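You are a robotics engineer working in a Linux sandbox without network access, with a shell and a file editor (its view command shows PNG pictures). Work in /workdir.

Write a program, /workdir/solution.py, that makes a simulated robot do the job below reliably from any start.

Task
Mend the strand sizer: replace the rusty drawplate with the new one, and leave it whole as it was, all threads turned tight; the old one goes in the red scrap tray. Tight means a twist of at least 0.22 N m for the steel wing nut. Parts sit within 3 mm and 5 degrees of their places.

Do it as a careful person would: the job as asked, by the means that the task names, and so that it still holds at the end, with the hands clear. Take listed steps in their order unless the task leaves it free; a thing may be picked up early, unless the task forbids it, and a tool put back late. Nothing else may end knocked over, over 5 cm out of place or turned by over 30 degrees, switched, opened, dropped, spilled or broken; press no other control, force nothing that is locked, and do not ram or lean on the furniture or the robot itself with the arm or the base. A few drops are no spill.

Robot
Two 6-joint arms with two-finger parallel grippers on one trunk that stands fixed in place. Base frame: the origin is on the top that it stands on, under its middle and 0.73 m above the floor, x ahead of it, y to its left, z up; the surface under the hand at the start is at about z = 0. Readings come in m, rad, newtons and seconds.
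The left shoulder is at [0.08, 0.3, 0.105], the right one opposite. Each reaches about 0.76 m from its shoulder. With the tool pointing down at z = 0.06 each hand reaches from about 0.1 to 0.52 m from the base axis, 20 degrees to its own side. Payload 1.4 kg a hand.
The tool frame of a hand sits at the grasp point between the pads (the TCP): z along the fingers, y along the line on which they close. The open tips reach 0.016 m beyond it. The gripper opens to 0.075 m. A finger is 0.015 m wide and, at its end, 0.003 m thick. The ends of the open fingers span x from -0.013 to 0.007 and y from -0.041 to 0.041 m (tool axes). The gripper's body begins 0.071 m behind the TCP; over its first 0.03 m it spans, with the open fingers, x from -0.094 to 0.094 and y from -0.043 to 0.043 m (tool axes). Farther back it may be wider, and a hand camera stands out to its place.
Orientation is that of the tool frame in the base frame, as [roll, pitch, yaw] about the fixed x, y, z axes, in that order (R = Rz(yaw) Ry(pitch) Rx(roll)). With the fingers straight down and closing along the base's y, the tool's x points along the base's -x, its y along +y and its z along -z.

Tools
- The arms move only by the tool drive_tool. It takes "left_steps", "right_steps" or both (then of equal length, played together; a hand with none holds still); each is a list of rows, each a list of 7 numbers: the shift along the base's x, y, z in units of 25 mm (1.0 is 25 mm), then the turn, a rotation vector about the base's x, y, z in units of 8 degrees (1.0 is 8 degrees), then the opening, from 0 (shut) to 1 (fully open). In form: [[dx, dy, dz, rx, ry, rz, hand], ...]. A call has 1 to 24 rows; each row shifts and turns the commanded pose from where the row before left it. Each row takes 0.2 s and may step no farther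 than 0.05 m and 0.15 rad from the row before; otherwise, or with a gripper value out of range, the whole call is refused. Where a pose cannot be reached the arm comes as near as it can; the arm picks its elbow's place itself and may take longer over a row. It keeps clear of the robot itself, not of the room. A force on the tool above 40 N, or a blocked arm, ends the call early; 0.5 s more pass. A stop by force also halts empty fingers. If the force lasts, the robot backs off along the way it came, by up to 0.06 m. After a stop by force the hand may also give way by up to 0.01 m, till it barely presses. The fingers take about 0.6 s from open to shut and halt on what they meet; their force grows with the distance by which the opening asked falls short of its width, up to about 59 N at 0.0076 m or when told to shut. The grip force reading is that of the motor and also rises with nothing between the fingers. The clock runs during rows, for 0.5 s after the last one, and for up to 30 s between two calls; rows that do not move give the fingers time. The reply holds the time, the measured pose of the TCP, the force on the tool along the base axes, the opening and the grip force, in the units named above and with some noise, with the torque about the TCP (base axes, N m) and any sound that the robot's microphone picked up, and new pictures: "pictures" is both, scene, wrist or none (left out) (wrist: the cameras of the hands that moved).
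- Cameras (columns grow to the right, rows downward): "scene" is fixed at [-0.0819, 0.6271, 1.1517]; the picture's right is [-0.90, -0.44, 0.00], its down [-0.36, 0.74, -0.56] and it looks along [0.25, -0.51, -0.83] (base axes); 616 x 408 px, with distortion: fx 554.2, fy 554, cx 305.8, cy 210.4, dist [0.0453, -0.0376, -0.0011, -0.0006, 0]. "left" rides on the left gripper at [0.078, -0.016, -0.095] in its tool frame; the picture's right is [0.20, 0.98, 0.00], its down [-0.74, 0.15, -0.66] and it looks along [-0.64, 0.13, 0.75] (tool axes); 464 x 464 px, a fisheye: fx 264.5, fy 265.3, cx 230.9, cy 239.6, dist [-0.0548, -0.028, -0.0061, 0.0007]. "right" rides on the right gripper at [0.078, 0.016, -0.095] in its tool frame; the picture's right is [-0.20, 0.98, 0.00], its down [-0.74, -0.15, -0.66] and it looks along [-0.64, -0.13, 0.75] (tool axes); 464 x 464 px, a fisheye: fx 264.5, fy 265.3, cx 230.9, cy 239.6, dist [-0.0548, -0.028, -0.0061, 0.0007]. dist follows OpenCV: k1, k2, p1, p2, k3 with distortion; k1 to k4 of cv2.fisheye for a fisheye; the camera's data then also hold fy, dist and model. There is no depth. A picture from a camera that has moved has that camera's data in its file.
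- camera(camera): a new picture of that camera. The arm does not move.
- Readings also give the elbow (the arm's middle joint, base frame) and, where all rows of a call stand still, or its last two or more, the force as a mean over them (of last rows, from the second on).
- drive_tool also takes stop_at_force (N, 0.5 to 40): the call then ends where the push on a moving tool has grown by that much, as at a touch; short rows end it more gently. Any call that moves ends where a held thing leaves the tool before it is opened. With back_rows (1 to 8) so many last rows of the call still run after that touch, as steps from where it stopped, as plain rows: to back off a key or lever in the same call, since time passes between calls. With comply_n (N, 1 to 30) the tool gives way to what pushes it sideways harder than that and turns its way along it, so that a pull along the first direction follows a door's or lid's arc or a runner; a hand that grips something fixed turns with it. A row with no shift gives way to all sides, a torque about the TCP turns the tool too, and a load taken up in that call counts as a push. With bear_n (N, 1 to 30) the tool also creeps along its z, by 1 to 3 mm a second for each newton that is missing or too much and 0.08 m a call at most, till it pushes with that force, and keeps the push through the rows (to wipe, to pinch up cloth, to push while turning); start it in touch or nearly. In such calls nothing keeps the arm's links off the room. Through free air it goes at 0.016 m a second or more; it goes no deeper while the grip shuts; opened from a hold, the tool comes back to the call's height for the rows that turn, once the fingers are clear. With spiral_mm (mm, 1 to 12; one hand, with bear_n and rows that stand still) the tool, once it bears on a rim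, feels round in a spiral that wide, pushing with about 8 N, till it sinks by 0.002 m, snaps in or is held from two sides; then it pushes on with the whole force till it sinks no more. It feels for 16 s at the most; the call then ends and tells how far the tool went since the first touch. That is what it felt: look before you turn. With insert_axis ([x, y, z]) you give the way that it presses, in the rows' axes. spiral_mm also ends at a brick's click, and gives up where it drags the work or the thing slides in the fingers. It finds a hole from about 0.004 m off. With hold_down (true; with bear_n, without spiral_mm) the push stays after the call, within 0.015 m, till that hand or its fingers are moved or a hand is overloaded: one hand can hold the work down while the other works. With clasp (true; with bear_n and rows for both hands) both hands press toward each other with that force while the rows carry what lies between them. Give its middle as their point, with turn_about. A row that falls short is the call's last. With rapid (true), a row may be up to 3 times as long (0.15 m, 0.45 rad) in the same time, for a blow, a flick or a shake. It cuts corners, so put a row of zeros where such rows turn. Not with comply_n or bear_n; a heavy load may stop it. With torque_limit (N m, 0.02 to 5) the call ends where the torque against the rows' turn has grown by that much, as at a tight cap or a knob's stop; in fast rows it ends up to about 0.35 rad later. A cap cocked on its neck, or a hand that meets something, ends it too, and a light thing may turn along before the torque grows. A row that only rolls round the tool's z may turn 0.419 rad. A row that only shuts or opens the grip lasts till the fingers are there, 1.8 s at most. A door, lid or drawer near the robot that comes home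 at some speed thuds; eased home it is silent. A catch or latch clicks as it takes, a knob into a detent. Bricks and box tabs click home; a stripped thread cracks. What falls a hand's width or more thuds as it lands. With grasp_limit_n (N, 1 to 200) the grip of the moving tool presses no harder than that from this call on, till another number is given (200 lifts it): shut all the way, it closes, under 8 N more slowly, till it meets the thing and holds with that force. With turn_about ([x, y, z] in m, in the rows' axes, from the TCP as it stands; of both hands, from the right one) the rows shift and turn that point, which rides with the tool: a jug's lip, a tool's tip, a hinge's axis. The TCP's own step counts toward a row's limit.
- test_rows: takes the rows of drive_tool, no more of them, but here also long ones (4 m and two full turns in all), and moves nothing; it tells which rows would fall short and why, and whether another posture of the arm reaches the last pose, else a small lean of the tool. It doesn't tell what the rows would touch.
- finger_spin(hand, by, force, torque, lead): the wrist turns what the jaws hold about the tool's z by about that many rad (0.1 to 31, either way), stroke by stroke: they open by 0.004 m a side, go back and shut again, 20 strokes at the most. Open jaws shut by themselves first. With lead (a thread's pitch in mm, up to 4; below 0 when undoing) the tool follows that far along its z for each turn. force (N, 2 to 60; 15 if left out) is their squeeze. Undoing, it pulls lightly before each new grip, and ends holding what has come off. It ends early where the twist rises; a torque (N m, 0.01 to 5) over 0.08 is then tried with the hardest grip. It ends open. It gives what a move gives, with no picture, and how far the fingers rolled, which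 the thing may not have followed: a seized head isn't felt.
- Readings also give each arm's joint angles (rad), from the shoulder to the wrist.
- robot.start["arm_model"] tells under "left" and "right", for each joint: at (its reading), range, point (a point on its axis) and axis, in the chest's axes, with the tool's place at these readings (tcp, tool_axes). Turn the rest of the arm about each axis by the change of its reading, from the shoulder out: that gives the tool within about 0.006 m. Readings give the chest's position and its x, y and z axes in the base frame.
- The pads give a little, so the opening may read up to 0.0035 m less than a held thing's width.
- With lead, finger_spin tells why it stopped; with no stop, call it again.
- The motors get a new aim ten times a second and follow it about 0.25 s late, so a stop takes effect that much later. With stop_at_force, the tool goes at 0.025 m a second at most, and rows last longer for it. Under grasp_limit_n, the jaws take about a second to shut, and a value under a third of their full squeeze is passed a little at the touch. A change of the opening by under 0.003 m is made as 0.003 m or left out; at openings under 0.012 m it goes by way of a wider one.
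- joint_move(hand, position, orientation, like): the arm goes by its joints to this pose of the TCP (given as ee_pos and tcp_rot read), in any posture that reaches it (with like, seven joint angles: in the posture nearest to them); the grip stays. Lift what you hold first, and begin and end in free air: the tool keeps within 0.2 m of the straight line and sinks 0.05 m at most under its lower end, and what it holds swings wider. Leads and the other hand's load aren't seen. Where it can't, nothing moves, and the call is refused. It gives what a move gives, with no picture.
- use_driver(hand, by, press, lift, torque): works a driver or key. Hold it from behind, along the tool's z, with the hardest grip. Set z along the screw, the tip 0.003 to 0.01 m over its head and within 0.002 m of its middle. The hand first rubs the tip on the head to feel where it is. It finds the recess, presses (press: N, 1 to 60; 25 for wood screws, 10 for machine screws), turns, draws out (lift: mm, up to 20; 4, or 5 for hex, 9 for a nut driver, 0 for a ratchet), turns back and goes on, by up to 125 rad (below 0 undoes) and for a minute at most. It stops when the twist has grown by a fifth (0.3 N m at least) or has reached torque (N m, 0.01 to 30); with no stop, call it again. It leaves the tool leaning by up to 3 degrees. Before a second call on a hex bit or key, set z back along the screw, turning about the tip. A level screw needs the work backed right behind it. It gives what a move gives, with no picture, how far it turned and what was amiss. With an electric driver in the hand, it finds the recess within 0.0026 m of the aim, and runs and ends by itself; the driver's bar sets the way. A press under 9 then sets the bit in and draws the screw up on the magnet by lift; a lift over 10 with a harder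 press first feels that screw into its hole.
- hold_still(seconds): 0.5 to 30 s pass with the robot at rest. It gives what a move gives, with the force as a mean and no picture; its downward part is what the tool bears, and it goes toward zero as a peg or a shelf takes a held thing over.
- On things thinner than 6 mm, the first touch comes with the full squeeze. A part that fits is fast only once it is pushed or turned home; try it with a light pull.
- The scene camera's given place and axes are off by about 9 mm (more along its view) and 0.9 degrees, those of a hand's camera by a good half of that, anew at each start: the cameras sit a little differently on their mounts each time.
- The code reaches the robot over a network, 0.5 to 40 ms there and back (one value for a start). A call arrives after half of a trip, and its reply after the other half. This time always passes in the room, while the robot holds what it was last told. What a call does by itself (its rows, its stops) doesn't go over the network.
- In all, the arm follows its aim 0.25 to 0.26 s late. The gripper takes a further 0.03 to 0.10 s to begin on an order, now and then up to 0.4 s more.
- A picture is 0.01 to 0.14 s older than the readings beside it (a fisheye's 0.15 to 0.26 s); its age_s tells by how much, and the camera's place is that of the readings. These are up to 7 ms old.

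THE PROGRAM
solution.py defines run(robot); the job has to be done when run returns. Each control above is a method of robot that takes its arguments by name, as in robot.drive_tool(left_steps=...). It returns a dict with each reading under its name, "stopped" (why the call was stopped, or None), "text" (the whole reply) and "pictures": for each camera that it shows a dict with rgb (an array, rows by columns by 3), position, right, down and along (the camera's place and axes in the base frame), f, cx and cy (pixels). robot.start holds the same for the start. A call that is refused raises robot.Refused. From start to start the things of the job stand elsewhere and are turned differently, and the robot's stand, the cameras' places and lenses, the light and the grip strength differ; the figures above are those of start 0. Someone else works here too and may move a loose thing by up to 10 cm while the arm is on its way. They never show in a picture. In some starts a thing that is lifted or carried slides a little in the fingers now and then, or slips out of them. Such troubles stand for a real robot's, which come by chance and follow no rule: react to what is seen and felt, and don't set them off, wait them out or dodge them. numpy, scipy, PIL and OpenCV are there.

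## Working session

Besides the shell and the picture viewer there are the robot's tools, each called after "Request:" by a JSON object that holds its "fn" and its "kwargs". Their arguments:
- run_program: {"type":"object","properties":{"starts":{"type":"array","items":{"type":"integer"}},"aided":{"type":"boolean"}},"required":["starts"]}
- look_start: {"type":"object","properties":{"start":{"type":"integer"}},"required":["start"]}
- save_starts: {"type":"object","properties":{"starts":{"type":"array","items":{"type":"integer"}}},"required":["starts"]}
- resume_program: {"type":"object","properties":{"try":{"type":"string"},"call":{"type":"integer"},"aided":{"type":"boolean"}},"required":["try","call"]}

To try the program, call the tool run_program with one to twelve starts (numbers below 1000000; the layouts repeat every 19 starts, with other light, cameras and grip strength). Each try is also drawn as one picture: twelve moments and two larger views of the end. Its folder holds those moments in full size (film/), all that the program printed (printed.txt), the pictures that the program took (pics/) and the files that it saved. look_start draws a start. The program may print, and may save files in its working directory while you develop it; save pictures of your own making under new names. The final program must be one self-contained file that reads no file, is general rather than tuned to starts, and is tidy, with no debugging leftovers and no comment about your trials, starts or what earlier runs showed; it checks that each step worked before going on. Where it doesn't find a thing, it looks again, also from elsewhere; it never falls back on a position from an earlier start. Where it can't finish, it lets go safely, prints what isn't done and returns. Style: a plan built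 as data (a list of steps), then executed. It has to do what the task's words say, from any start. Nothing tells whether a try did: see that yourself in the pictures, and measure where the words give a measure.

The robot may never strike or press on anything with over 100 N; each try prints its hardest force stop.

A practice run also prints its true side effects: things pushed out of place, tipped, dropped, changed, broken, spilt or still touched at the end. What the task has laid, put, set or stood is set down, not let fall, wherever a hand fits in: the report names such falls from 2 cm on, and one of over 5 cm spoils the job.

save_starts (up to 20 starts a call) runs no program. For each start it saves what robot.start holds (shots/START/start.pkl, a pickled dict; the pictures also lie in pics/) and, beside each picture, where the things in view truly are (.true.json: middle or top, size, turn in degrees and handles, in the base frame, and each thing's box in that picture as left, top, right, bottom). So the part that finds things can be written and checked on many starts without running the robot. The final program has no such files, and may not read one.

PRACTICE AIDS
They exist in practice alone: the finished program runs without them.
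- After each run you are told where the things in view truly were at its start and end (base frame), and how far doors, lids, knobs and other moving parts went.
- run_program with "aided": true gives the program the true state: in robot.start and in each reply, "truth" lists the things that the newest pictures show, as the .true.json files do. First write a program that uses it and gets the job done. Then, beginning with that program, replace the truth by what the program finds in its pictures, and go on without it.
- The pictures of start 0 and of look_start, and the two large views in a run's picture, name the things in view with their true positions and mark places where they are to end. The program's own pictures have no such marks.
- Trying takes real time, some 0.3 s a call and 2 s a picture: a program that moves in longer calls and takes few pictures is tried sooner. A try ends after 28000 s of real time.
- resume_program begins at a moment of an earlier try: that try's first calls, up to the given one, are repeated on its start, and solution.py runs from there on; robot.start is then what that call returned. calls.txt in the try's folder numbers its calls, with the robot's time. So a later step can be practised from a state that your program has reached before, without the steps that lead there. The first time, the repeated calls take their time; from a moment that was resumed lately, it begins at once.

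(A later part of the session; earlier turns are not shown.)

```bash
cd /workdir && cat src/f_bench.py
```

```text
from e_arm import *  # dev


# ---------------------------------------------------------------- what is known of the bench

def on_top(shift, turn, rise=0.3 * MM):
    """The doubt of a thing that stands on a level top."""
    return spread([shift, shift, rise], [0.2 * DEG, 0.2 * DEG, turn])


def at_cells(cells, points):
    """The values of a map of the bench under these points."""
    index = np.round((points[..., :2] + SPAN) / CELL).astype(int).clip(0, len(cells) - 1)
    return cells[index[..., 1], index[..., 0]]


def plain_cells(view):
    """The cells that show nothing but the bench's plain top, and those that show the brighter paper of the leaflet."""
    level, tinted = cv2.GaussianBlur(view.rgb.mean(2), (0, 0), 1.0), np.linalg.norm(view.tint, axis=2)
    near = view.overhead(level * (tinted < 0.13))[np.linalg.norm(GRID, axis=2) < 0.2]
    if (near > 60).sum() < 200:
        return np.zeros((2, *GRID.shape[:2]), bool)
    level /= np.median(near[near > 60])
    ripple = cv2.morphologyEx(level, cv2.MORPH_GRADIENT, np.ones((3, 3), np.uint8))
    masks = (tinted < 0.13) & (level > 0.6) & (level < 1.3) & (ripple < 0.14), (tinted < 0.25) & (level > 1.2)
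    close = np.linalg.norm(GRID - view.pose[:3, 3], axis=2) < 2.2 * view.pose[2, 3]
    bare, paper = (view.overhead(mask.astype(np.uint8)) * close for mask in masks)
    return cv2.morphologyEx(bare, cv2.MORPH_OPEN, np.ones((9, 9), np.uint8)) > 0, paper > 0


def patches(view, mask, height):
    """The patches of a mask, laid on a level plane: the middle, the long axis (as y) and the sides of each."""
    flat = cv2.morphologyEx(view.overhead(mask, height), cv2.MORPH_CLOSE, np.ones((3, 3), np.uint8))
    for contour in cv2.findContours(flat, cv2.RETR_EXTERNAL, cv2.CHAIN_APPROX_SIMPLE)[0]:
        middle, sides, angle = cv2.minAreaRect(contour)
        yaw = wrap(angle * DEG + (sides[0] > sides[1]) * np.pi / 2, np.pi)
        yield pose([*(np.array(middle) * CELL - SPAN), 0]) @ spin(yaw), (np.sort(sides) + 1) * CELL


def match(view, shape, seen, doubt, others, wide):
    """Fit a shape near a pose in the camera's frame. On a small shape, edges are sought close by only."""
    reaches = (8, 5, 3, 2, 1.5) if np.ptp(shape.corners, axis=0).max() > 0.06 else (4, 3, 2, 1.5)
    start = seen @ search([(view, seen, others)], shape, doubt) if wide else seen
    return Fit(view, shape, start, doubt, others, reaches)


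def sighting(view, shape, place, doubt, others, wide=False):
    """Fit a shape near a pose on the bench. The fit's `found` is the pose at which it is seen."""
    seen = inv(view.pose) @ place
    doubt = doubt + moved_doubt(inv(seen), view.doubt)
    fit = match(view, shape, seen, doubt, view.among(others), wide)
    fit.found = view.pose @ fit.place
    return fit


def best_of(fits, least):
    good = (fit for fit in fits if fit.match >= least and fit.firm >= least / 2 and fit.count >= 15)
    return max(good, key=lambda fit: fit.match, default=None)


def spot(view, shape, colour, height, size, others=(), least=0.6):
    """Look for a shape anywhere in a picture, starting from the patches of a colour that have about this size."""
    guesses = [(abs(np.log(sides / size)).sum(), place) for place, sides in patches(view, view.coloured(colour), height)
               if 0.45 * size[1] < sides[1] < 1.6 * size[1] + 0.02 and 0.4 * size[0] < sides[0] < 2.5 * size[0] + 0.02
               and not any(other.colour == colour and other.distance(place[:3, 3]) < 8 * MM for other in others)]
    return best_of((sighting(view, shape, place, on_top(4 * MM + 0.05 * size[1], 6 * DEG), others, wide=True)
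                    for _, place in sorted(guesses, key=lambda guess: guess[0])[:3]), least)


class Bench:
    """Where the things are, in the sizer's frame, and which cells of the bench were seen bare."""

    def __init__(self):
        self.sizer, self.robot = Thing("sizer", FRAME + STUDS), Thing("robot", ROBOT, pose())
        self.tray, self.rack = Thing("scrap tray", TRAY, looks=TRAY_HULL), Thing("plate rack", RACK)
        self.leaflet = Thing("leaflet", LEAFLET, berth=LEAFLET_BERTH)
        parts = [nut("right wing nut", -STUD_Y), nut("left wing nut", STUD_Y), collar("right collar", -STUD_Y),
                 collar("left collar", STUD_Y), bar("clamp bar"), plate("rusty plate", OLD_PLATE, (0, -25, 25)),
                 plate("new plate", NEW_PLATE, (-38, 38, 0))]
        self.parts = {part.name: part for part in parts}
        self.new = self.parts["new plate"]
        self.new.place, self.new.mounted, self.racked = None, False, True
        self.bare, self.shunned = np.zeros(GRID.shape[:2], bool), []

    def things(self, *but):
        """The things whose places are known. None is, till the sizer is found."""
        things = [self.sizer, self.tray, self.rack, self.leaflet, *self.parts.values()] * (self.sizer.place is not None)
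        return [thing for thing in things if thing.place is not None and thing not in but]

    def forget(self, part):
        """From now on, a part's place is not known. Tells the one that it had."""
        part.last_place, part.place, part.mounted = part.place, None, False
        self.racked &= part is not self.new
        return part.last_place

    def landmark(self):
        """The sizer with the parts on it that cannot turn, as one shape, and all other things."""
        fixed = [part for part in self.parts.values() if part.mounted and part.pieces is not NUT]
        pieces = [piece for part in fixed for piece in placed(part.pieces, part.place)]
        return Shape(*self.sizer.pieces, *pieces), self.things(self.sizer, *fixed)

    def ahead(self, points):
        """How far points lie ahead of the robot's middle."""
        return carry(inv(self.robot.place), points)[..., 0]

    def clearances(self, points, *but):
        """How close each point comes to the things on the bench."""
        return np.min([thing.distance(points) for thing in [self.robot, *self.things()] if thing not in but], axis=0)

    def clearance(self, points, *but):
        return self.clearances(points, *but).min()

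    def charted(self):
        """The cells of which it is known what stands there."""
        near = [thing.distance(GRID + EZ * thing.low[0, 2]) < 30 * MM
                for thing in self.things() if thing.place[2, 3] < 0.01]
        return np.any([cv2.dilate(self.bare.astype(np.uint8), np.ones((5, 5), np.uint8)), *near], axis=0)

    def elbow_room(self, reserved):
        """How far each cell is from all that is not bare bench, or too close to a loose part."""
        free = self.bare & (self.robot.distance(GRID) > 15 * MM)
        for at in self.shunned:
            free &= np.linalg.norm(GRID - at, axis=2) > 0.03
        for thing in self.things() + reserved:
            if thing.place[2, 3] < 0.01:
                free &= thing.distance(GRID) > (30 * MM if isinstance(thing, Part) else 5 * MM)
        return cv2.distanceTransform(free.astype(np.uint8), cv2.DIST_L2, 5) * CELL

    # ---- seeing

    @staticmethod
    def know_fingers(arm, view):
        """Learn from the fingers in a picture how the camera sits on the hand."""
        hand, doubt = arm.expect(arm.hand_at)
        fit = match(view, fingers(arm.gap), hand, doubt, [(PALM, hand)], np.trace(doubt[:3, :3]) > (2 * MM) ** 2)
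        if fit.match > 0.6:
            arm.learn(arm.hand_at, fit)

    def look(self, arm, just_gripped=False):
        """Take a hand picture, and learn from it where the hand is and how it holds its load."""
        view = arm.picture()
        if arm.gap > 0.07:
            self.know_fingers(arm, view)
        view.blinds = [(fingers(arm.gap), arm.hand), (PALM, arm.hand)]
        view.pose, view.doubt = arm.expect(arm.camera_at)
        if arm.load:
            self.feel_plate(arm, view, just_gripped) if arm.load.thin else self.feel(arm, view)
            view.blinds.append((arm.load.shape, arm.hand @ arm.held))
        if self.sizer.place is not None:
            self.locate(arm, view)
            self.bare |= plain_cells(view)[0]
        return view

    def locate(self, arm, view):
        shape, others = self.landmark()
        unsure = np.trace(view.doubt[:3, :3]) > (4 * MM) ** 2
        for wide in (True,) if unsure else (False, True):
            fit = sighting(view, shape, pose(), spread(0.5 * MM, 0.2 * DEG), others, wide)
            located = fit.match > 0.6 and fit.count > 80
            view.located = located  # dev
            if located:
                arm.learn(lambda state: inv(arm.camera_at(state)), fit)
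                view.pose, view.doubt = arm.expect(arm.camera_at)
            if located or len(fit.outline.points) < 100:
                return

    def feel(self, arm, view):
        """See how the load sits in the fingers: as it did, or a little aside, or else slid down and swung."""
        part, seen = arm.load, arm.hand @ arm.held
        others = view.among(self.things())
        for slid, (along, down, swing) in enumerate([(0.7, 0.25, 0.7), (1.5, 0.5, 1), (1.5, 4, 6)]):
            doubt = spread(np.array([along, 0.4, down]) * MM, np.array([0.5, swing, 4 if part.round else 0.7]) * DEG)
            doubt = moved_doubt(pose(turn=inv(arm.held)), doubt)
            fit = best_of((match(view, part.shape, seen @ spin(turn), doubt, others, slid) for turn in part.wobble),
                          part.likeness)
            view.felt = fit is not None and (slid or np.linalg.norm((fit.place - seen)[:3, 3]) < 1.6 * MM)  # dev
            if fit and (slid or np.linalg.norm((fit.place - seen)[:3, 3]) < 1.6 * MM):
                arm.held = inv(arm.hand) @ fit.place
                return

    def feel_plate(self, arm, view, just_gripped):
        """A held plate shows only its edge, and a slide looks much like a shift sideways. So the first picture tells
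        how it sits between the pads, and later on it can only have slid or swung in its own plane."""
        shape, others = self.looks(arm.load, arm.tool @ arm.held), view.among(self.things())

        def fit(shift, turn, wide, swing=0):
            held = pose(turn=rot(EY * swing * DEG)) @ arm.held
            doubt = moved_doubt(inv(held), spread(np.array(shift) * MM, np.array(turn) * DEG))
            return match(view, shape, arm.hand @ held, doubt, others, wide)

        if just_gripped:
            least, fits = 50, [fit((1.5, 0.6, 0.3), (0.8, 0.5, 0.8), True)]
        else:
            still = fit((0.3, 0.05, 0.3), (0.08, 0.3, 0.08), False)
            least, swings = max(1.7 * still.count, 90), (0, -18, 18, -36, 36) if still.match < 0.6 else ()
            fits = [fit((1.5, 0.05, 4), (0.08, 6, 0.08), True, swing) for swing in swings]
        best = max(fits, key=lambda fit: fit.count, default=None)
        view.felt = (0 if just_gripped else still.count, [fit.count for fit in fits])  # dev
        if best and best.count > least:
            arm.held = inv(arm.hand) @ best.place

    def find_leaflet(self, views):
        """Find the foot of the standing leaflet: a strip of paper with bare bench before it and at its ends."""
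        tally = sum(paper * 1.0 - bare for bare, paper in map(plain_cells, views)).clip(-1, 1).astype(np.float32)
        best, (depth, width) = 1.2, LEAFLET_FOOT
        reach = np.arange(-104, 105) * CELL
        for yaw in np.arange(0, 360, 3) * DEG:
            x, y, _ = np.moveaxis(carry(spin(-yaw), np.stack(np.meshgrid(reach, reach, [0]), -1)[:, :, 0]), -1, 0)
            foot = (abs(y) < width) & (abs(x - 0.02) < 0.02)
            rim = (abs(y) < width + 0.03) & (abs(x - 0.005) < 0.035) & ~foot
            score = cv2.filter2D(tally, -1, foot / foot.sum() - rim / rim.sum(), borderType=cv2.BORDER_CONSTANT)
            if score.max() > best:
                best = score.max()
                self.leaflet.place = pose(GRID.reshape(-1, 3)[score.argmax()]) @ spin(yaw) @ pose(EX * depth)

    def looks(self, thing, place):
        return NEW_PLATE_STANDING if thing is self.new and abs(place[2, 0]) < 0.3 else thing.looks

    def outfit(self, thing):
        """What to look for to find a thing, and what else is about: the rack and its plate count as one."""
        if self.racked and thing in (self.rack, self.new):
            return self.rack, Shape(*RACK, *placed(NEW_PLATE_STANDING.pieces, RACKED)), self.things(self.rack, self.new)
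        return thing, self.looks(thing, thing.place), self.things(thing)

    def note(self, thing, fit):
        if fit:
            thing.place = upright(fit.found) if slant(fit.found) < 3 * DEG else fit.found
            if thing.pieces is NUT and abs(thing.lowest(thing.place)) < 6 * MM:
                # A nut hardly shows how far off it is, but it lies on the bench.
                ray = carry(thing.place, thing.middle) - fit.outline.view.pose[:3, 3]
                thing.place = shifted(thing.place, -ray * thing.lowest(thing.place) / ray[2])
            if self.racked and thing is self.rack:
                turned = self.new.place is not None and self.new.place[:3, 0] @ thing.place[:3, 0] < 0
                self.new.place = thing.place @ RACKED @ spin(np.pi * turned)
        return fit is not None

    def follow(self, view, thing):
        """Look for a thing about where it was."""
        thing, shape, others = self.outfit(thing)
        for wide in (False, True):
            doubt = thing.doubt(thing.place, *((8 * MM, 6 * DEG, 3 * MM) if wide else (2 * MM, 2 * DEG, MM)))
            fits = (sighting(view, shape, thing.place @ spin(turn), doubt, others, wide) for turn in thing.wobble)
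            if self.note(thing, best_of(fits, thing.likeness)):
                return True
        return False

    def hidden(self, view, part):
        """Whether other things stand between the camera and most of a part."""
        seen, bare = (len(Outline(view, part.shape, inv(view.pose) @ part.place, view.among(things)).points)
                      for things in (self.things(self.rack, part), []))
        return seen < bare / 2

    def hemmed_in(self, part):
        return not part.mounted and self.clearance(carry(part.place, part.points), part) < 25 * MM

    def find(self, views, thing):
        """Look for a thing anywhere in some pictures."""
        thing, shape, others = self.outfit(thing)
        height, size = 0.6 * thing.size[2], np.sort(thing.size[:2])
        fits = (spot(view, shape, thing.colour, height, size, others, 0.4) for view in views)
        fits = [fit for fit in fits if fit and fit.match > 0.6 and fit.count > 90]
        return self.note(thing, max(fits, key=lambda fit: fit.firm * fit.match * fit.count, default=None))

    def seated(self, view, part, seat, play=0.5 * MM):
        """Whether a part is seen to sit in a seat, which leaves it some play to slide along and to lean."""
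        doubt = spread([0.5 * MM, play, 2 * MM], np.array([1.5, 1.3 + 0.4 * play / MM, 1]) * DEG)
        shape = self.looks(part, seat) if part.thin else part.shape
        leeway = (2.7 * MM + 0.7 * play, 2 * MM + 3 * play, 3 * MM)
        fits = [sighting(view, shape, seat, doubt, self.things(part), wide) for wide in (False, True)]
        fits = [fit for fit in fits if fit.match > 0.7 and fit.count > 25
                and (abs(carry(inv(seat) @ fit.found, part.points) - part.points) < leeway).all()]
        return self.note(part, max(fits, key=lambda fit: fit.match, default=None))

    def follow_nut(self, view, part):
        """See how a nut stands on its stud."""
        doubt, places = on_top(0.3 * MM, 5 * DEG, 2 * MM), [part.place @ spin(turn * DEG) for turn in range(0, 180, 10)]
        fit = best_of((sighting(view, part.shape, place, doubt, self.things(part)) for place in places), part.likeness)
        if fit:
            part.place = pose([*part.home[:2, 3], fit.found[2, 3]], upright(fit.found))
        return fit is not None

    # ---- looking for a part that has slipped or was moved

    def expected(self, view, solid):
        """What each second pixel should show, if the things were these solids: the point, how far it is, and its
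        colour (-1 for the bench)."""
        pixels = np.stack(np.meshgrid(*[np.arange(0, count, 2.0) for count in view.size]), axis=-1)
        things = view.blinds + [(solid(thing), inv(view.pose) @ thing.place) for thing in (self.robot, *self.things())]
        rays = view.rays(pixels.reshape(-1, 2))
        depth, colour = np.hstack([cast(things, some) for some in np.array_split(rays, 12)])
        ways = rays @ view.pose[:3, :3].T
        floor = view.pose[2, 3] / np.maximum(-ways[:, 2], 1e-3)
        colour, depth = np.where(floor < depth, -1, colour), np.minimum(depth, floor)
        colour[~view.shows(pixels).ravel() | (-ways[:, 2] < 0.55)] = COLOURS.index("black")
        return [values.reshape(pixels.shape[:2] + values.shape[1:])
                for values in (view.pose[:3, 3] + ways * depth[:, None], depth, colour)]

    def oddities(self, view, part):
        """Where a picture shows something that could be this part, and no known thing: areas and points.
        Steel shows only by its edges, so it is not sought close to those of the leaflet."""
        steel = part.colour == "steel"
        points, depth, colour = self.expected(view, lambda thing: thing.berth if steel else thing.shape)

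        def within(codes, margin):
            return cv2.erode(np.isin(colour, codes).astype(np.uint8), np.ones((margin, margin), np.uint8))

        others = [COLOURS.index(name) for name in ("wood", "green", "red") if name != part.colour]
        if steel:
            grey = cv2.erode((np.linalg.norm(view.tint, axis=2) < 0.2).astype(np.uint8), np.ones((3, 3), np.uint8))
            edges = cv2.morphologyEx(np.log(view.smooth.mean(2) + 20), cv2.MORPH_GRADIENT, np.ones((3, 3), np.uint8))
            odd = grey[::2, ::2] * (((edges[::2, ::2] - 0.09) / 0.1).clip(0, 1) * within([-1], 5) + within(others, 3))
            odd *= (colour != -1) | at_cells(self.charted(), points)
        else:
            odd = view.coloured(part.colour)[::2, ::2] * within([-1, *others], 3)
        area = odd * (2 * depth / view.focal[0]) ** 2 * (abs(points) < 0.45).all(-1)
        points, area, found = points[area > 0], area[area > 0], []
        while len(area) and len(found) < 3:
            seeds = points[::1 + len(points) // 300]
            near = np.linalg.norm((seeds[:, None] - points)[..., :2], axis=2) < 0.6 * part.size.max()
            near = near[(near @ area).argmax()]
            middle = np.average(points[near], 0, area[near])
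            found.append((area[near].sum(), np.r_[middle[:2], np.median(points[near, 2])]))
            points, area = points[~near], area[~near]
        return [(size, at) for size, at in found if size > (8 * MM) ** 2]

    def tops(self, at, reach):
        """The heights of the level tops near a point on which something could lie."""
        around = at + np.array(box(*[(-reach, 0, reach)] * 2, [0]))
        heights = np.zeros(len(around))
        for thing in self.things(self.leaflet):
            inside = carry(inv(thing.place), around)[:, None, :2]
            under = ((inside > thing.low[:, :2]) & (inside < thing.high[:, :2])).all(2)
            under &= ((thing.high - thing.low)[:, :2].min(1) > 10 * MM) & (thing.place[2, 2] > 0.99)
            heights = np.maximum(heights, (under * (thing.high[:, 2] + thing.place[2, 3])).max(1))
        return np.unique(heights.round(3))

    def guesses(self, part, at):
        """The poses in which a part could lie near a point. Of those that look alike, it is the least turned one."""
        before = heading(part.last_place[:3, 1]) - np.pi / 2
        return [pose([*at[:2], height]) @ spin(before + (yaw - period / 2) * DEG) @ part.laid(turn)
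                for height in self.tops(at, 0.08 * part.size.max() + 2 * MM)
                for turn, period in part.rests for yaw in range(0, period, 12)]

    def possible(self, part, place):
        """Whether a part at this pose would not be sunk into the bench or into another thing."""
        points = carry(place, part.points)
        sunk = [thing.shape.holds(carry(inv(thing.place), points), 3 * MM) for thing in self.things(part, self.leaflet)]
        return part.lowest(place) > -6 * MM and np.any(sunk, axis=0).mean() < 0.15

    def identify(self, views, part, guesses):
        """Find out from close pictures whether a part lies near one of these poses."""
        step = max(part.size.max() / 40, MM)
        others = [thing for thing in self.things(part) if thing.distance(guesses[0][:3, 3]) < part.size.max()]
        shifts, ranking = np.array(box(*[np.arange(-10, 11) * step] * 2, [0])), []
        for guess in guesses if views else ():
            places = np.tile(guess, (len(shifts), 1, 1))
            places[:, :3, 3] += shifts
            lines = [Outline(view, part.looks, inv(view.pose) @ guess, view.among(others), 150) for view in views]
            score = sum((likeness(line, inv(line.view.pose) @ places, 1.5 * step / MM)
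                         for line in lines if len(line.points) > 20), np.zeros(len(places))) / len(views)
            ranking.append((score.max(), places[score.argmax()]))
        best, found = 0, None
        for score, place in sorted(ranking, key=lambda guess: -guess[0])[:6 if part.round else 4]:
            if not part.round:
                sights = [(view, inv(view.pose) @ place, view.among(others)) for view in views]
                doubt = part.doubt(place, 2 * step, 5 * DEG, 3 * step, 9 * DEG)
                place = place @ search(sights, part.looks, doubt, 7, 600)
            doubt = part.doubt(place, 1.5 * MM, 5 * DEG, MM, 2 * DEG)
            fits = [sighting(view, part.looks, place, doubt, self.things(part)) for view in views]
            seen = np.mean([min(fit.match, 3 * fit.firm) for fit in fits if len(fit.outline.points) > 20] or 0)
            print('      guess', round(score, 2), np.round([(fit.match, fit.firm, fit.count) for fit in fits], 2).tolist(), (place[:3, 3] / MM).round(), np.degrees(np.arccos(place[2, 2].clip(-1, 1))).round()) if DEBUG else 0  # dev
            fit = max(fits, key=lambda fit: fit.match * fit.count)
            if seen > 0.3 + 0.25 * part.likeness and seen + score > best and self.possible(part, fit.found):
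                best, found = seen + score, fit
        self.last = best, found  # dev
        if self.note(part, found) and part.thin:
            self.tell_ends(views, part)
        return found is not None

    @staticmethod
    def tell_ends(views, plate):
        """See from the holes in a plate's face which way round it lies."""
        lopsided = 0
        for view in views:
            pits = cv2.morphologyEx(np.log(view.smooth.mean(2) + 8), cv2.MORPH_BLACKHAT, np.ones((13, 13), np.uint8))
            lopsided += view.sample(pits, view.project(carry(inv(view.pose) @ plate.place, HOLES))) ** 2 @ HOLES[:, 1]
        print('      lopsided', lopsided)  # dev
        plate.place = plate.place @ spin(np.pi * (lopsided < 0))
DEBUG = False  # dev
```

```bash
cd /workdir && sed -n 1,470p src/g_job.py
```

```text
from f_bench import *  # dev


# ---------------------------------------------------------------- moving about

REST_HEIGHT, VIEW_HEIGHT, BERTH = 0.165, 0.185, 9 * MM
NEAR_BODY = 0.19  # up to this far ahead of its middle, the robot may refuse a pose so as not to meet itself
WORKPLACE = 0.47  # parts are set down within this distance of the sizer, well clear of the room's walls
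MEETING = (0.24, 0, 0.195)  # where the two hands meet, in the robot's frame


def swept(tools, gap, load=None, held=None):
    """Points all over a hand and its load, at each of these tool poses."""
    points = np.vstack([hand_points(gap)] + ([carry(held, load.points)] if load else []))
    return np.vstack([carry(tool, points) for tool in tools])


class Mover:
    """Takes the hands about the bench, one at a time, and looks for things."""

    def __init__(self, robot):
        self.robot, self.bench = robot, Bench()
        self.arms = [Arm(robot, side) for side in ("left", "right")]

    def by_nearness(self, at):
        return sorted(self.arms, key=lambda arm: arm.polar(pose(at))[1])

    def nearest(self, at):
        return self.by_nearness(at)[0]

    def travel(self, arm, goal):
        for other in self.arms:
            if other is not arm:
                self.rest(other)
        self.go(arm, goal)

    def crowding(self, arm, tools):
        """By how much, in sum, the hand and its load come too close to the bench and its things at these poses."""
        points = swept(tools, arm.gap, arm.load, arm.held)
        return (BERTH - np.minimum(self.bench.clearances(points, arm.load), points[:, 2])).clip(0).sum()

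    def permitted(self, arm, tools, gap=None):
        """Whether the robot would let a hand go through these poses. Close to its body, it is asked. It goes by the
        opening that the fingers have, so a resting hand first takes on the one that is meant."""
        if self.bench.ahead([tool[:3, 3] for tool in tools]).min() > NEAR_BODY:
            return True
        if arm.resting and gap is not None and abs(arm.gap - gap) > 15 * MM:
            arm.open(gap)
        answer, (other,) = arm.trial(tools), set(self.arms) - {arm}
        return not ("robot's body" in answer or "other arm" in answer and other.resting)

    def route(self, arm, goal):
        """The lowest level way round the shoulder to above a pose that is not crowded, or else the least crowded.
        The higher it is, the farther it has to keep from the shoulder."""
        start, best, least = arm.tool, None, np.inf
        ends, lowest = (arm.polar(start), arm.polar(goal)), max(start[2, 3], goal[2, 3])
        way, turn = np.linalg.norm((goal - start)[:2, 3]), np.linalg.norm((ends[1] - ends[0])[2:])
        stations = np.linspace(*ends, 3 + 2 * int(max(way / 0.022, turn / 0.3)))
        bow = np.outer(np.sin(np.linspace(0, np.pi, len(stations))), (0, 1, 0, 0, 0))
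        for outward, height in product((0, -0.08, 0.05), np.arange(lowest, max(lowest + MM, 0.196), 0.006)):
            path = [arm.at_polar(height, azimuth, max(radius, 0.65 * height), *turning)
                    for azimuth, radius, *turning in stations + outward * bow]
            if self.crowding(arm, path) < 0.9 * least:
                with suppress(Trouble):
                    path = [arm.eased(tool)[0] for tool in path]
                    crowding = self.crowding(arm, path) + BERTH * (not self.permitted(arm, path))
                    if crowding < 0.9 * least:
                        best, least = path, crowding
            if not least:
                break
        return best, least

    def go(self, arm, goal):
        """Go up, round the shoulder and down to a pose."""
        path, arm.resting = self.route(arm, goal)[0], False
        if path is None:
            raise Trouble(f"the {arm.side} arm finds no way")
        legs = [path[:1]] if path[0][2, 3] > arm.tool[2, 3] + 4 * MM else []
        legs += [path[2::2], [goal]] if path[0][2, 3] > goal[2, 3] + 4 * MM else [[*path[2:-1:2], goal]]
        for leg in legs:
            arm.unhindered(arm.move(*leg, stride=0.028 if arm.load else 0.035))
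        arm.arrive()

    def rest(self, arm):
        if not arm.resting:
            self.go(arm, arm.drawn_in(REST_HEIGHT, -10 * DEG, 0))
            arm.resting = True

    def withdraw(self):
        for arm in self.arms:
            self.rest(arm)

    def scene_view(self):
        self.withdraw()
        view = View(self.robot.camera(camera="scene")["pictures"]["scene"])
        view.pose = self.arms[0].stand @ view.read
        return view

    def sweep(self, arm, azimuth=45):
        """Pictures from a raised hand, from the robot's middle round to the hand's own side."""
        for roll in (45, -25, -90):
            self.travel(arm, arm.drawn_in(VIEW_HEIGHT, azimuth * DEG, roll * DEG))
            yield self.bench.look(arm)

    def close_views(self, at, size):
        """Pictures of something of this size at a point, from close by and from three sides."""
        arm, views = self.nearest(at), []
        azimuth, radius = arm.polar(pose(at))[:2]
        heights = np.arange(min(at[2] + 0.045 + size / 2, REST_HEIGHT), 0.2, 0.01)
        for roll in (-60, 0, 60):
            for back, height in product((0, 0.05, 0.1), heights):
                tool = arm.at_polar(height, azimuth, np.clip(radius - back, 0.14, 0.45), roll * DEG) @ pose(EX * -0.02)
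                if (arm.strain(tool) < 0.5 and self.bench.clearance(swept(arm.eased(tool)[:1], 0.075)) > 15 * MM
                        and self.permitted(arm, [tool])):
                    with suppress(OutOfReach):
                        self.travel(arm, tool)
                        if arm.grip < 1 and not arm.load:
                            arm.open(0.075)
                        views.append(self.bench.look(arm))
                        break
        return views

    def views(self):
        """Pictures of the whole bench, from one place after another."""
        yield self.scene_view()
        for azimuth, arm in product((5, 30), self.arms[::-1]):
            yield from self.sweep(arm, azimuth)

    def find(self, thing, views):
        """Find the tray or the rack in these pictures, or else anywhere on the bench."""
        if not (self.bench.find(views, thing) or any(self.bench.find([view], thing) for view in self.views())):
            raise Trouble(f"the {thing.name} is nowhere to be seen")

    def find_sizer(self):
        bench = self.bench
        for view in self.views():
            fit = spot(view, bench.landmark()[0], "green", 94 * MM, bench.parts["clamp bar"].size[:2], least=0.4)
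            if fit:
                eye, seen = view.pose[:3, 3], fit.found[:3, 3]
                sizer = pose(eye + (seen - eye) * eye[2] / (eye[2] - seen[2]), upright(fit.found))
                for arm in self.arms:
                    arm.anchor(sizer, on_top(20 * MM, 2 * DEG, 2 * MM))
                bench.sizer.place, bench.robot.place = pose(), inv(sizer)
                view.pose = inv(sizer) @ view.pose
                bench.bare |= plain_cells(view)[0]
                return
        raise Trouble("the sizer is nowhere to be seen")

    def survey(self):
        """Find the sizer, the tray, the rack with the new plate, and the bench's bare places."""
        bench = self.bench
        if bench.sizer.place is None:
            for arm in self.arms:
                bench.know_fingers(arm, View(self.robot.start["pictures"][arm.side]))
            self.find_sizer()
        views = [view for arm in self.arms for view in self.sweep(arm)]
        bench.robot.place = motion(np.mean([arm.state[arm.STAND] for arm in self.arms], axis=0)) @ self.arms[0].stand
        bench.find_leaflet(views)
        for thing in (bench.rack, bench.tray):
            self.find(thing, views)

    def within_reach(self, at):
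        return self.bench.ahead(at) > -0.06 and 0.05 < self.nearest(at).polar(pose(at))[1] < 0.56

    def tours(self, part):
        """Sets of pictures that between them show all places where a part may have got to."""
        yield self.close_views(np.r_[part.last_known[:2], 0.06], part.size.max())
        for arm in self.by_nearness(part.last_known):
            yield list(self.sweep(arm))
        for at in box((0, 0.1), both(0.09), [0.11]):
            yield self.close_views(np.array(at), part.size.max())
        yield [self.scene_view()]

    def in_seat(self, part, seat, play):
        """Whether a part has fallen into a seat close to where it was lost, or has got caught there."""
        if np.linalg.norm((part.last_known - seat[:3, 3])[:2]) > 0.04:
            return False
        views = self.close_views(carry(seat, part.middle), part.size.max())
        if part.thin:
            return any(self.bench.seated(view, part, seat, play) for view in views)
        yaws = range(0, 180, 12) if part.pieces is NUT else [0]
        return self.bench.identify(views, part, [seat @ spin(yaw * DEG) for yaw in yaws])

    def seek(self, part):
        """Find a part that has slipped or was moved. It may be in its seat, or lie anywhere and anyhow."""
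        bench, size, tried = self.bench, part.size.max(), []
        seats = [(part.seat, 0.5 * MM)] + [(bench.rack.place @ RACKED, 6 * MM)] * (part is bench.new)
        if any(self.in_seat(part, seat, play) for seat, play in seats):
            return
        for views in self.tours(part):
            oddities = [(area / (0.1 + np.linalg.norm((at - part.last_known)[:2])), at) for view in views
                        for area, at in bench.oddities(view, part)
                        if area > size * part.size[2] / 8 and self.within_reach(at)]
            for _, at in sorted(oddities, key=lambda oddity: -oddity[0])[:4]:
                if all(np.linalg.norm((at - other)[:2]) > 0.2 * size + 5 * MM for other in tried):
                    tried.append(at)
                    close = self.close_views(at, size)
                    if len(close) < 2:
                        close += views
                    spots = [spot for view in close for _, spot in bench.oddities(view, part)]
                    spots = [spot for spot in spots if np.linalg.norm((spot - at)[:2]) < 0.5 * size + 0.015]
                    if spots and bench.identify(close, part, bench.guesses(part, np.median(spots, axis=0))):
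                        return
        raise Trouble(f"the {part.name} is nowhere to be seen")


# ---------------------------------------------------------------- taking and placing parts

class Handler(Mover):
    """Takes parts, and sets them down on the bench or into their places."""

    def holder(self, part):
        return next((arm for arm in self.arms if arm.load is part), None)

    def choose(self, part, *places):
        """The arm and the grasp that serve best to take a part and to bring it to these places, or None."""
        bench, charted, floor = self.bench, self.bench.charted(), part.lowest(part.place) - 0.3 * MM
        # These two are modelled too large, so a slight overlap with them is only a drawback.
        rough = [thing for thing in (bench.robot, bench.leaflet) if thing.place is not None]

        def cost(arm, grasp, place):
            first = place @ grasp.tool
            roll, points = abs(arm.polar(first)[2]), swept([first], grasp.opening)
            if first[2, 2] > -0.72 or roll > MOST_ROLL - 5 * DEG or points[:, 2].min() < floor:
                return np.inf
            room = bench.clearance(points + EZ * 2 * MM, part, *rough)
            loose = np.min([thing.distance(points) for thing in rough], axis=0)
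            if room < 0.5 * MM or (loose == 0).mean() > 0.1:
                return np.inf
            room, strain = min(room, loose.min()), arm.strain(first)
            if part.round and strain > 4 * DEG and not (grasp.makeshift or part.mounted):
                return np.inf
            tools = [place @ grasp.tool for place in places]
            if part.round or grasp.makeshift:
                tools = [arm.at_polar(tool[2, 3], *arm.polar(tool)[:2]) for tool in tools]
            onward = sum(4 * arm.strain(tool) + 0.3 * arm.polar(tool)[1] for tool in tools)
            if grasp.makeshift:
                left = tipping(self.stance(part, grasp, inv(grasp.tool)))
                onward = min(onward, 1) + grasp.makeshift + 3 * max(0, left - 30 * DEG) * (not part.thin)
                onward += 2 * (part is bench.new and not self.passable(arm, part, grasp))
            return (4 * strain + 0.3 * arm.polar(first)[1] + onward + self.stretched(arm, part)
                    + 0.01 * roll + slant(first) + 3 * abs(grasp.tool[1, 3])
                    + 20 * max(0, 12 * MM - room) + 200 * max(0, 3 * MM - room) + 30 * (loose == 0).mean()
                    + sum(0.5 * (apart(tool, first, 0.05) < 0.01) for tool in part.tried)
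                    + (not part.mounted) * (1 - at_cells(charted, points[points[:, 2] < first[2, 3] + 0.11]).mean()))

        least, best = np.inf, None
        makeshifts = [] if part.mounted else sorted(part.makeshifts(), key=lambda grasp: grasp.makeshift)
        for grasp in part.grasps + makeshifts:
            turns = [0] if part.round or part.mounted or grasp.makeshift else [0, np.pi]
            for arm, turn in product(self.arms, turns) if grasp.makeshift < least else ():
                value = cost(arm, grasp, part.place @ spin(turn)) + (3 if part is bench.new else 0.3) * turn
                if value < least and self.permitted(arm, [part.place @ spin(turn) @ grasp.tool], grasp.opening):
                    least, best = value, (arm, grasp, part.place @ spin(turn))
        if best is None:
            return None
        arm, grasp, part.place = best
        return arm, grasp

    def stretched(self, arm, part):
        """Whether an arm would have to lean over a nut's or collar's stud, which is closer to the other one."""
        over = arm.at_polar(part.entry + 0.02, *arm.polar(part.home)[:2])
        return part.round and arm is not self.nearest(part.home[:3, 3]) and arm.strain(over) > 3 * DEG

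    def open_ways(self, part, place):
        """Ways that bring a part away from the things near it and well within reach, the best first. Each is the
        shift after a short first leg, and the shift at the end."""
        bench, options, ways = self.bench, [], []
        points = carry(place, part.points) * (1, 1, 0) + EZ * 3 * MM
        for yaw, bend, far in product(range(0, 360, 30), range(-90, 91, 30), (0.02, 0.06, 0.1)):
            first = carry(spin(yaw * DEG), EX * 0.025)
            whole = first + carry(spin((yaw + bend) * DEG), EX * far)
            room = np.array([bench.clearances(points + by) for by in (0 * first, *np.linspace(first, whole, 5))])
            crowding, blocked = (0.025 - room[-1]).clip(0).mean(), ((room < MM) & (room[0] > MM)).any(0).mean()
            end = points.mean(0) + whole
            outlying = max(0, abs(self.nearest(end).polar(pose(end))[1] - 0.3) - 0.12, 0.14 - bench.ahead(end))
            cost = crowding + 0.08 * blocked ** 0.5 + 0.2 * outlying + 0.03 * far + 2e-5 * abs(bend)
            options.append((cost, first, whole))
        for _, first, whole in sorted(options, key=lambda option: option[0]):
            if all(np.linalg.norm(whole - other) > 0.03 for _, other in ways):
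                ways.append((first, whole))
        return ways

    def drag(self, part):
        """Press the shut fingertips on a part that lies too close to something, and draw it out onto open bench.
        Nothing is dragged that stands on its edge, or with which the tray would come along."""
        place = self.bench.forget(part)
        if part.thin and slant(place) < 45 * DEG or self.bench.tray.distance(part.last_known * (1, 1, 0)) < MM:
            return
        for arm, berth, (first, way), aside, lean, roll in product(
                self.by_nearness(part.last_known), (12 * MM, 3 * MM), self.open_ways(part, place)[:6],
                (0, -0.3, 0.3), (0, 20, 35), (0, -50, 50, -100, 100)):
            plumb = part.middle + EY * aside * part.size[1] + np.outer(np.arange(-20, 60) * MM, place[2, :3])
            top = carry(place, plumb[np.flatnonzero(part.shape.holds(plumb)).max(initial=20)])
            tool = downward(top, arm.azimuth(top) + roll * DEG, lean * DEG, heading(-way)) @ pose(EZ * -TIP)
            tools = [shifted(tool, EZ * 3 * MM + by) for by in (EZ * 0.037, 0, *np.linspace(first, way, 3))]
            untried = all(apart(tools[-1], tried, 0) > 0.035 for tried in part.tried)
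            if (untried and self.bench.clearance(swept(tools, 0)) > berth and max(map(arm.strain, tools)) < DEG
                    and self.permitted(arm, tools, 0)):
                part.tried.append(tools[-1])
                arm.open(0)
                self.travel(arm, tools[0])
                self.bench.look(arm)
                arm.settle(tools[0], 2 * MM)
                if self.lower(arm, tool, 8 * MM) > -6 * MM:
                    part.last_place = shifted(place, 0.7 * way)
                    ends = [shifted(arm.tool, by + unit(by) * 8 * MM) for by in (first, way)]
                    arm.drive([arm.aim] * 6 + arm.way(arm.aim, ends, 4 * MM), bear_n=6)
                arm.move(shifted(arm.tool, EZ * 0.04), stride=0.015)
                return

    @staticmethod
    def beyond(part, place, tool, way):
        """The shift this way that takes the fingertips from round a part to just clear of it and of its stud."""
        points = carry(place, part.shape.corners)
        if part.round and place[2, 3] > POST_TOP:
            points = np.vstack([points, [*place[:2, 3], STUD_TOP]])
        return way * (((points - tool[:3, 3]) @ way).max() + TIP + 10 * MM)

    def above(self, part, place, tool):
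        return self.beyond(part, place, tool, unit(EZ - tool[:3, 1] * tool[2, 1]))

    def way_out(self, part, place, tool):
        """The poses by which the hand leaves a part. A finger under it goes out level, so as not to lift it."""
        if abs(tool[2, 1]) < 0.5:
            return [shifted(tool, self.above(part, place, tool))]
        clear = shifted(tool, self.beyond(part, place, tool, unit(tool[:3, 2] * (-1, -1, 0))) + EZ * MM)
        return [clear, shifted(clear, EZ * 0.02), shifted(levelled(clear), EZ * 0.045)]

    def reach_for(self, arm, part, grasp):
        """Bring the open fingers round a part, steering by pictures."""
        rise = self.above(part, part.place, part.place @ grasp.tool)
        self.travel(arm, shifted(part.place @ grasp.tool, rise))
        arm.open(grasp.opening)
        self.watch(arm, part)
        arm.settle(shifted(part.place @ grasp.tool, rise), 2 * MM)
        stride, force = (3 * MM, 18) if grasp.makeshift else (12 * MM, 25)
        arm.unhindered(arm.creep(shifted(part.place @ grasp.tool, unit(rise) * 2 * MM), stride, stop_at_force=force))
        self.watch(arm, part, strict=not grasp.makeshift)
        arm.settle(part.place @ grasp.tool, MM)

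    def watch(self, arm, part, strict=True):
        """Take a picture, and see where exactly a loose part is."""
        view = self.bench.look(arm)
        if not (part.mounted or self.bench.follow(view, part) or self.bench.hidden(view, part)) and strict:
            self.bench.forget(part)
            raise Trouble(f"the {part.name} is not where it was")

    @staticmethod
    def grip(arm, part, grasp):
        arm.open(grasp.width + 4 * MM, max(grasp.width - 9 * MM, 0), grasp_limit_n=200)
        if not max(-4.5 * MM, 0.7 * MM - grasp.width) < arm.gap - grasp.width < 2 * MM:
            raise Trouble(f"the fingers did not close on the {part.name}")

    def lift(self, arm, part, grasp, place):
        """Draw a gripped part straight up from a place till it is free, and see how it has come along."""
        arm.load, arm.grasp, arm.held = part, grasp, inv(arm.tool) @ place
        if part.thin:
            self.bench.look(arm, just_gripped=True)
        self.draw_up(arm)
        self.bench.look(arm)

    @staticmethod
    def draw_up(arm):
        part, place = arm.load, arm.tool @ arm.held
        threaded = np.linalg.norm((place - part.home)[:2, 3]) < 0.01
        rise = part.entry + 10 * MM - place[2, 3] if threaded else min(0.026, REST_HEIGHT - arm.tool[2, 3])
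        if rise > 2 * MM:
            arm.unhindered(arm.creep(shifted(arm.tool, EZ * rise), 8 * MM, stop_at_force=30))

    def pick(self, part, *places):
        """The arm that holds a part, after picking it up if none does. Where it is hemmed in, each third try is
        to drag it out."""
        if not self.holder(part):
            part.tries += 1
            if self.bench.ahead(part.place[:3, 3]) < NEAR_BODY:
                self.withdraw()  # so that neither arm is in the way when the robot is asked about the other
            if part.tries % 3 == 0 and self.bench.hemmed_in(part) or (choice := self.choose(part, *places)) is None:
                self.drag(part)
                raise Trouble(f"no hand gets at the {part.name}")
            arm, grasp = choice
            part.tried.append(part.place @ grasp.tool)
            self.reach_for(arm, part, grasp)
            place = self.bench.forget(part)
            self.grip(arm, part, grasp)
            self.lift(arm, part, grasp, place)
            part.tried, part.tries = [], 0
        return self.holder(part)

    def take(self, part, *places):
        """The arm that holds a part properly. One that lies awkwardly or far off is first set up near its home."""
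        for _ in range(3):
            arm = self.pick(part, *places)
            if not (arm.grasp.makeshift or self.stretched(arm, part)):
                return arm
            if part.thin and self.passable(arm, part, arm.grasp):
                self.square_up(self.hand_over(arm))
            else:
                self.park(arm)
        raise Trouble(f"no hand takes the {part.name} properly")

    @staticmethod
    def passable(arm, plate, grasp):
        """Whether a plate, held by its edges, sticks out on the camera's side, and with that end which belongs on
        the other hand's side of the sizer."""
        return carry(inv(grasp.tool), plate.middle)[0] > 30 * MM and grasp.tool[1, 0] * np.sign(arm.shoulder[1]) < -0.93

    def hand_over(self, giver):
        """Pass a plate that is held by its edges to the other hand, which takes it by its faces."""
        part, shown, (taker,) = giver.load, copy(giver.load), set(self.arms) - {giver}
        inward = (90 if giver.side == "right" else -90) * DEG
        self.travel(giver, self.bench.robot.place @ downward(MEETING, 0, 45 * DEG, inward))
        self.bench.look(giver)
        grasp = min((grasp for grasp in part.grasps if grasp.tool[1, 3] * giver.held[0, 1] > 0),
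                    key=lambda grasp: 4 * taker.strain(self.freed(part, 10 * MM) @ grasp.tool) + slant(grasp.tool))
        shown.place = giver.tool @ giver.held
        if shown.place[2, 2] < 0:
            shown.place = shown.place @ pose(2 * part.middle, rot(EY * np.pi))
        try:
            self.go(taker, shown.place @ grasp.tool @ pose(EZ * -0.04))
            taker.open(grasp.opening)
            for back in (32 * MM, 0):
                view = self.bench.look(taker)
                view.blinds.append((fingers(giver.gap), inv(view.pose) @ giver.tool))
                self.bench.follow(view, shown)
                taker.settle(shown.place @ grasp.tool @ pose(EZ * -back), MM)
            self.grip(taker, part, grasp)
            giver.load, taker.load, taker.grasp, taker.held = None, part, grasp, inv(taker.tool) @ shown.place
        finally:
            for arm in (taker, giver):
                if not (arm.load or arm.resting):
                    arm.open(arm.gap + 5 * MM, arm.gap + 12 * MM)
                    arm.move(arm.tool @ pose(EZ * -0.05), stride=0.015)
                    self.rest(arm)
        self.bench.look(taker, just_gripped=True)
        return taker

    @staticmethod
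    def lower(arm, tool, beyond=5 * MM):
        """Go down to a pose and a little beyond, till the load bears. Tells how far above the pose that was."""
        near, stopped = shifted(tool, EZ * 5 * MM), None
        if arm.tool[2, 3] > near[2, 3] + 3 * MM:
            stopped = arm.creep(near, 8 * MM, stop_at_force=18)
        stopped = stopped or arm.creep(shifted(tool, -EZ * beyond), 2 * MM, stop_at_force=8)
        if stopped and "force" not in stopped:
            arm.unhindered(stopped)
        return arm.tool[2, 3] - tool[2, 3]

    def release(self, arm, place):
        """Let go of a load that comes to rest at this place, and draw the fingers clear of it."""
        part, grasp = arm.load, arm.grasp
        arm.relax()
        way = self.way_out(part, arm.tool @ arm.held, arm.tool)
        arm.load, part.place = None, place
        if len(way) > 1:
            arm.open(grasp.width + 6 * MM)
        else:
            arm.open(grasp.width + 4 * MM, grasp.opening)
        arm.unhindered(arm.move(*way, stride=0.015))

    def lay_down(self, arm, toward, floor=0.0):
        """Let go of a plate. One that stands on its edge sinks flat, leaning on a finger all the way."""
        part = arm.load
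        if arm.grasp.makeshift:
            return self.release(arm, shifted(arm.tool @ arm.held, EZ * (floor - part.lowest(arm.tool @ arm.held))))
        arm.relax()
        start, stand = arm.tool, upright(arm.tool @ arm.held)
        way = np.sign(stand[:3, 0] @ toward)
        tips, aims, gaps = start[2, 3] - stand[2, 3] - TIP, [], []
        for lean in np.repeat(np.arange(0, 91, 6), 2) * DEG:
```

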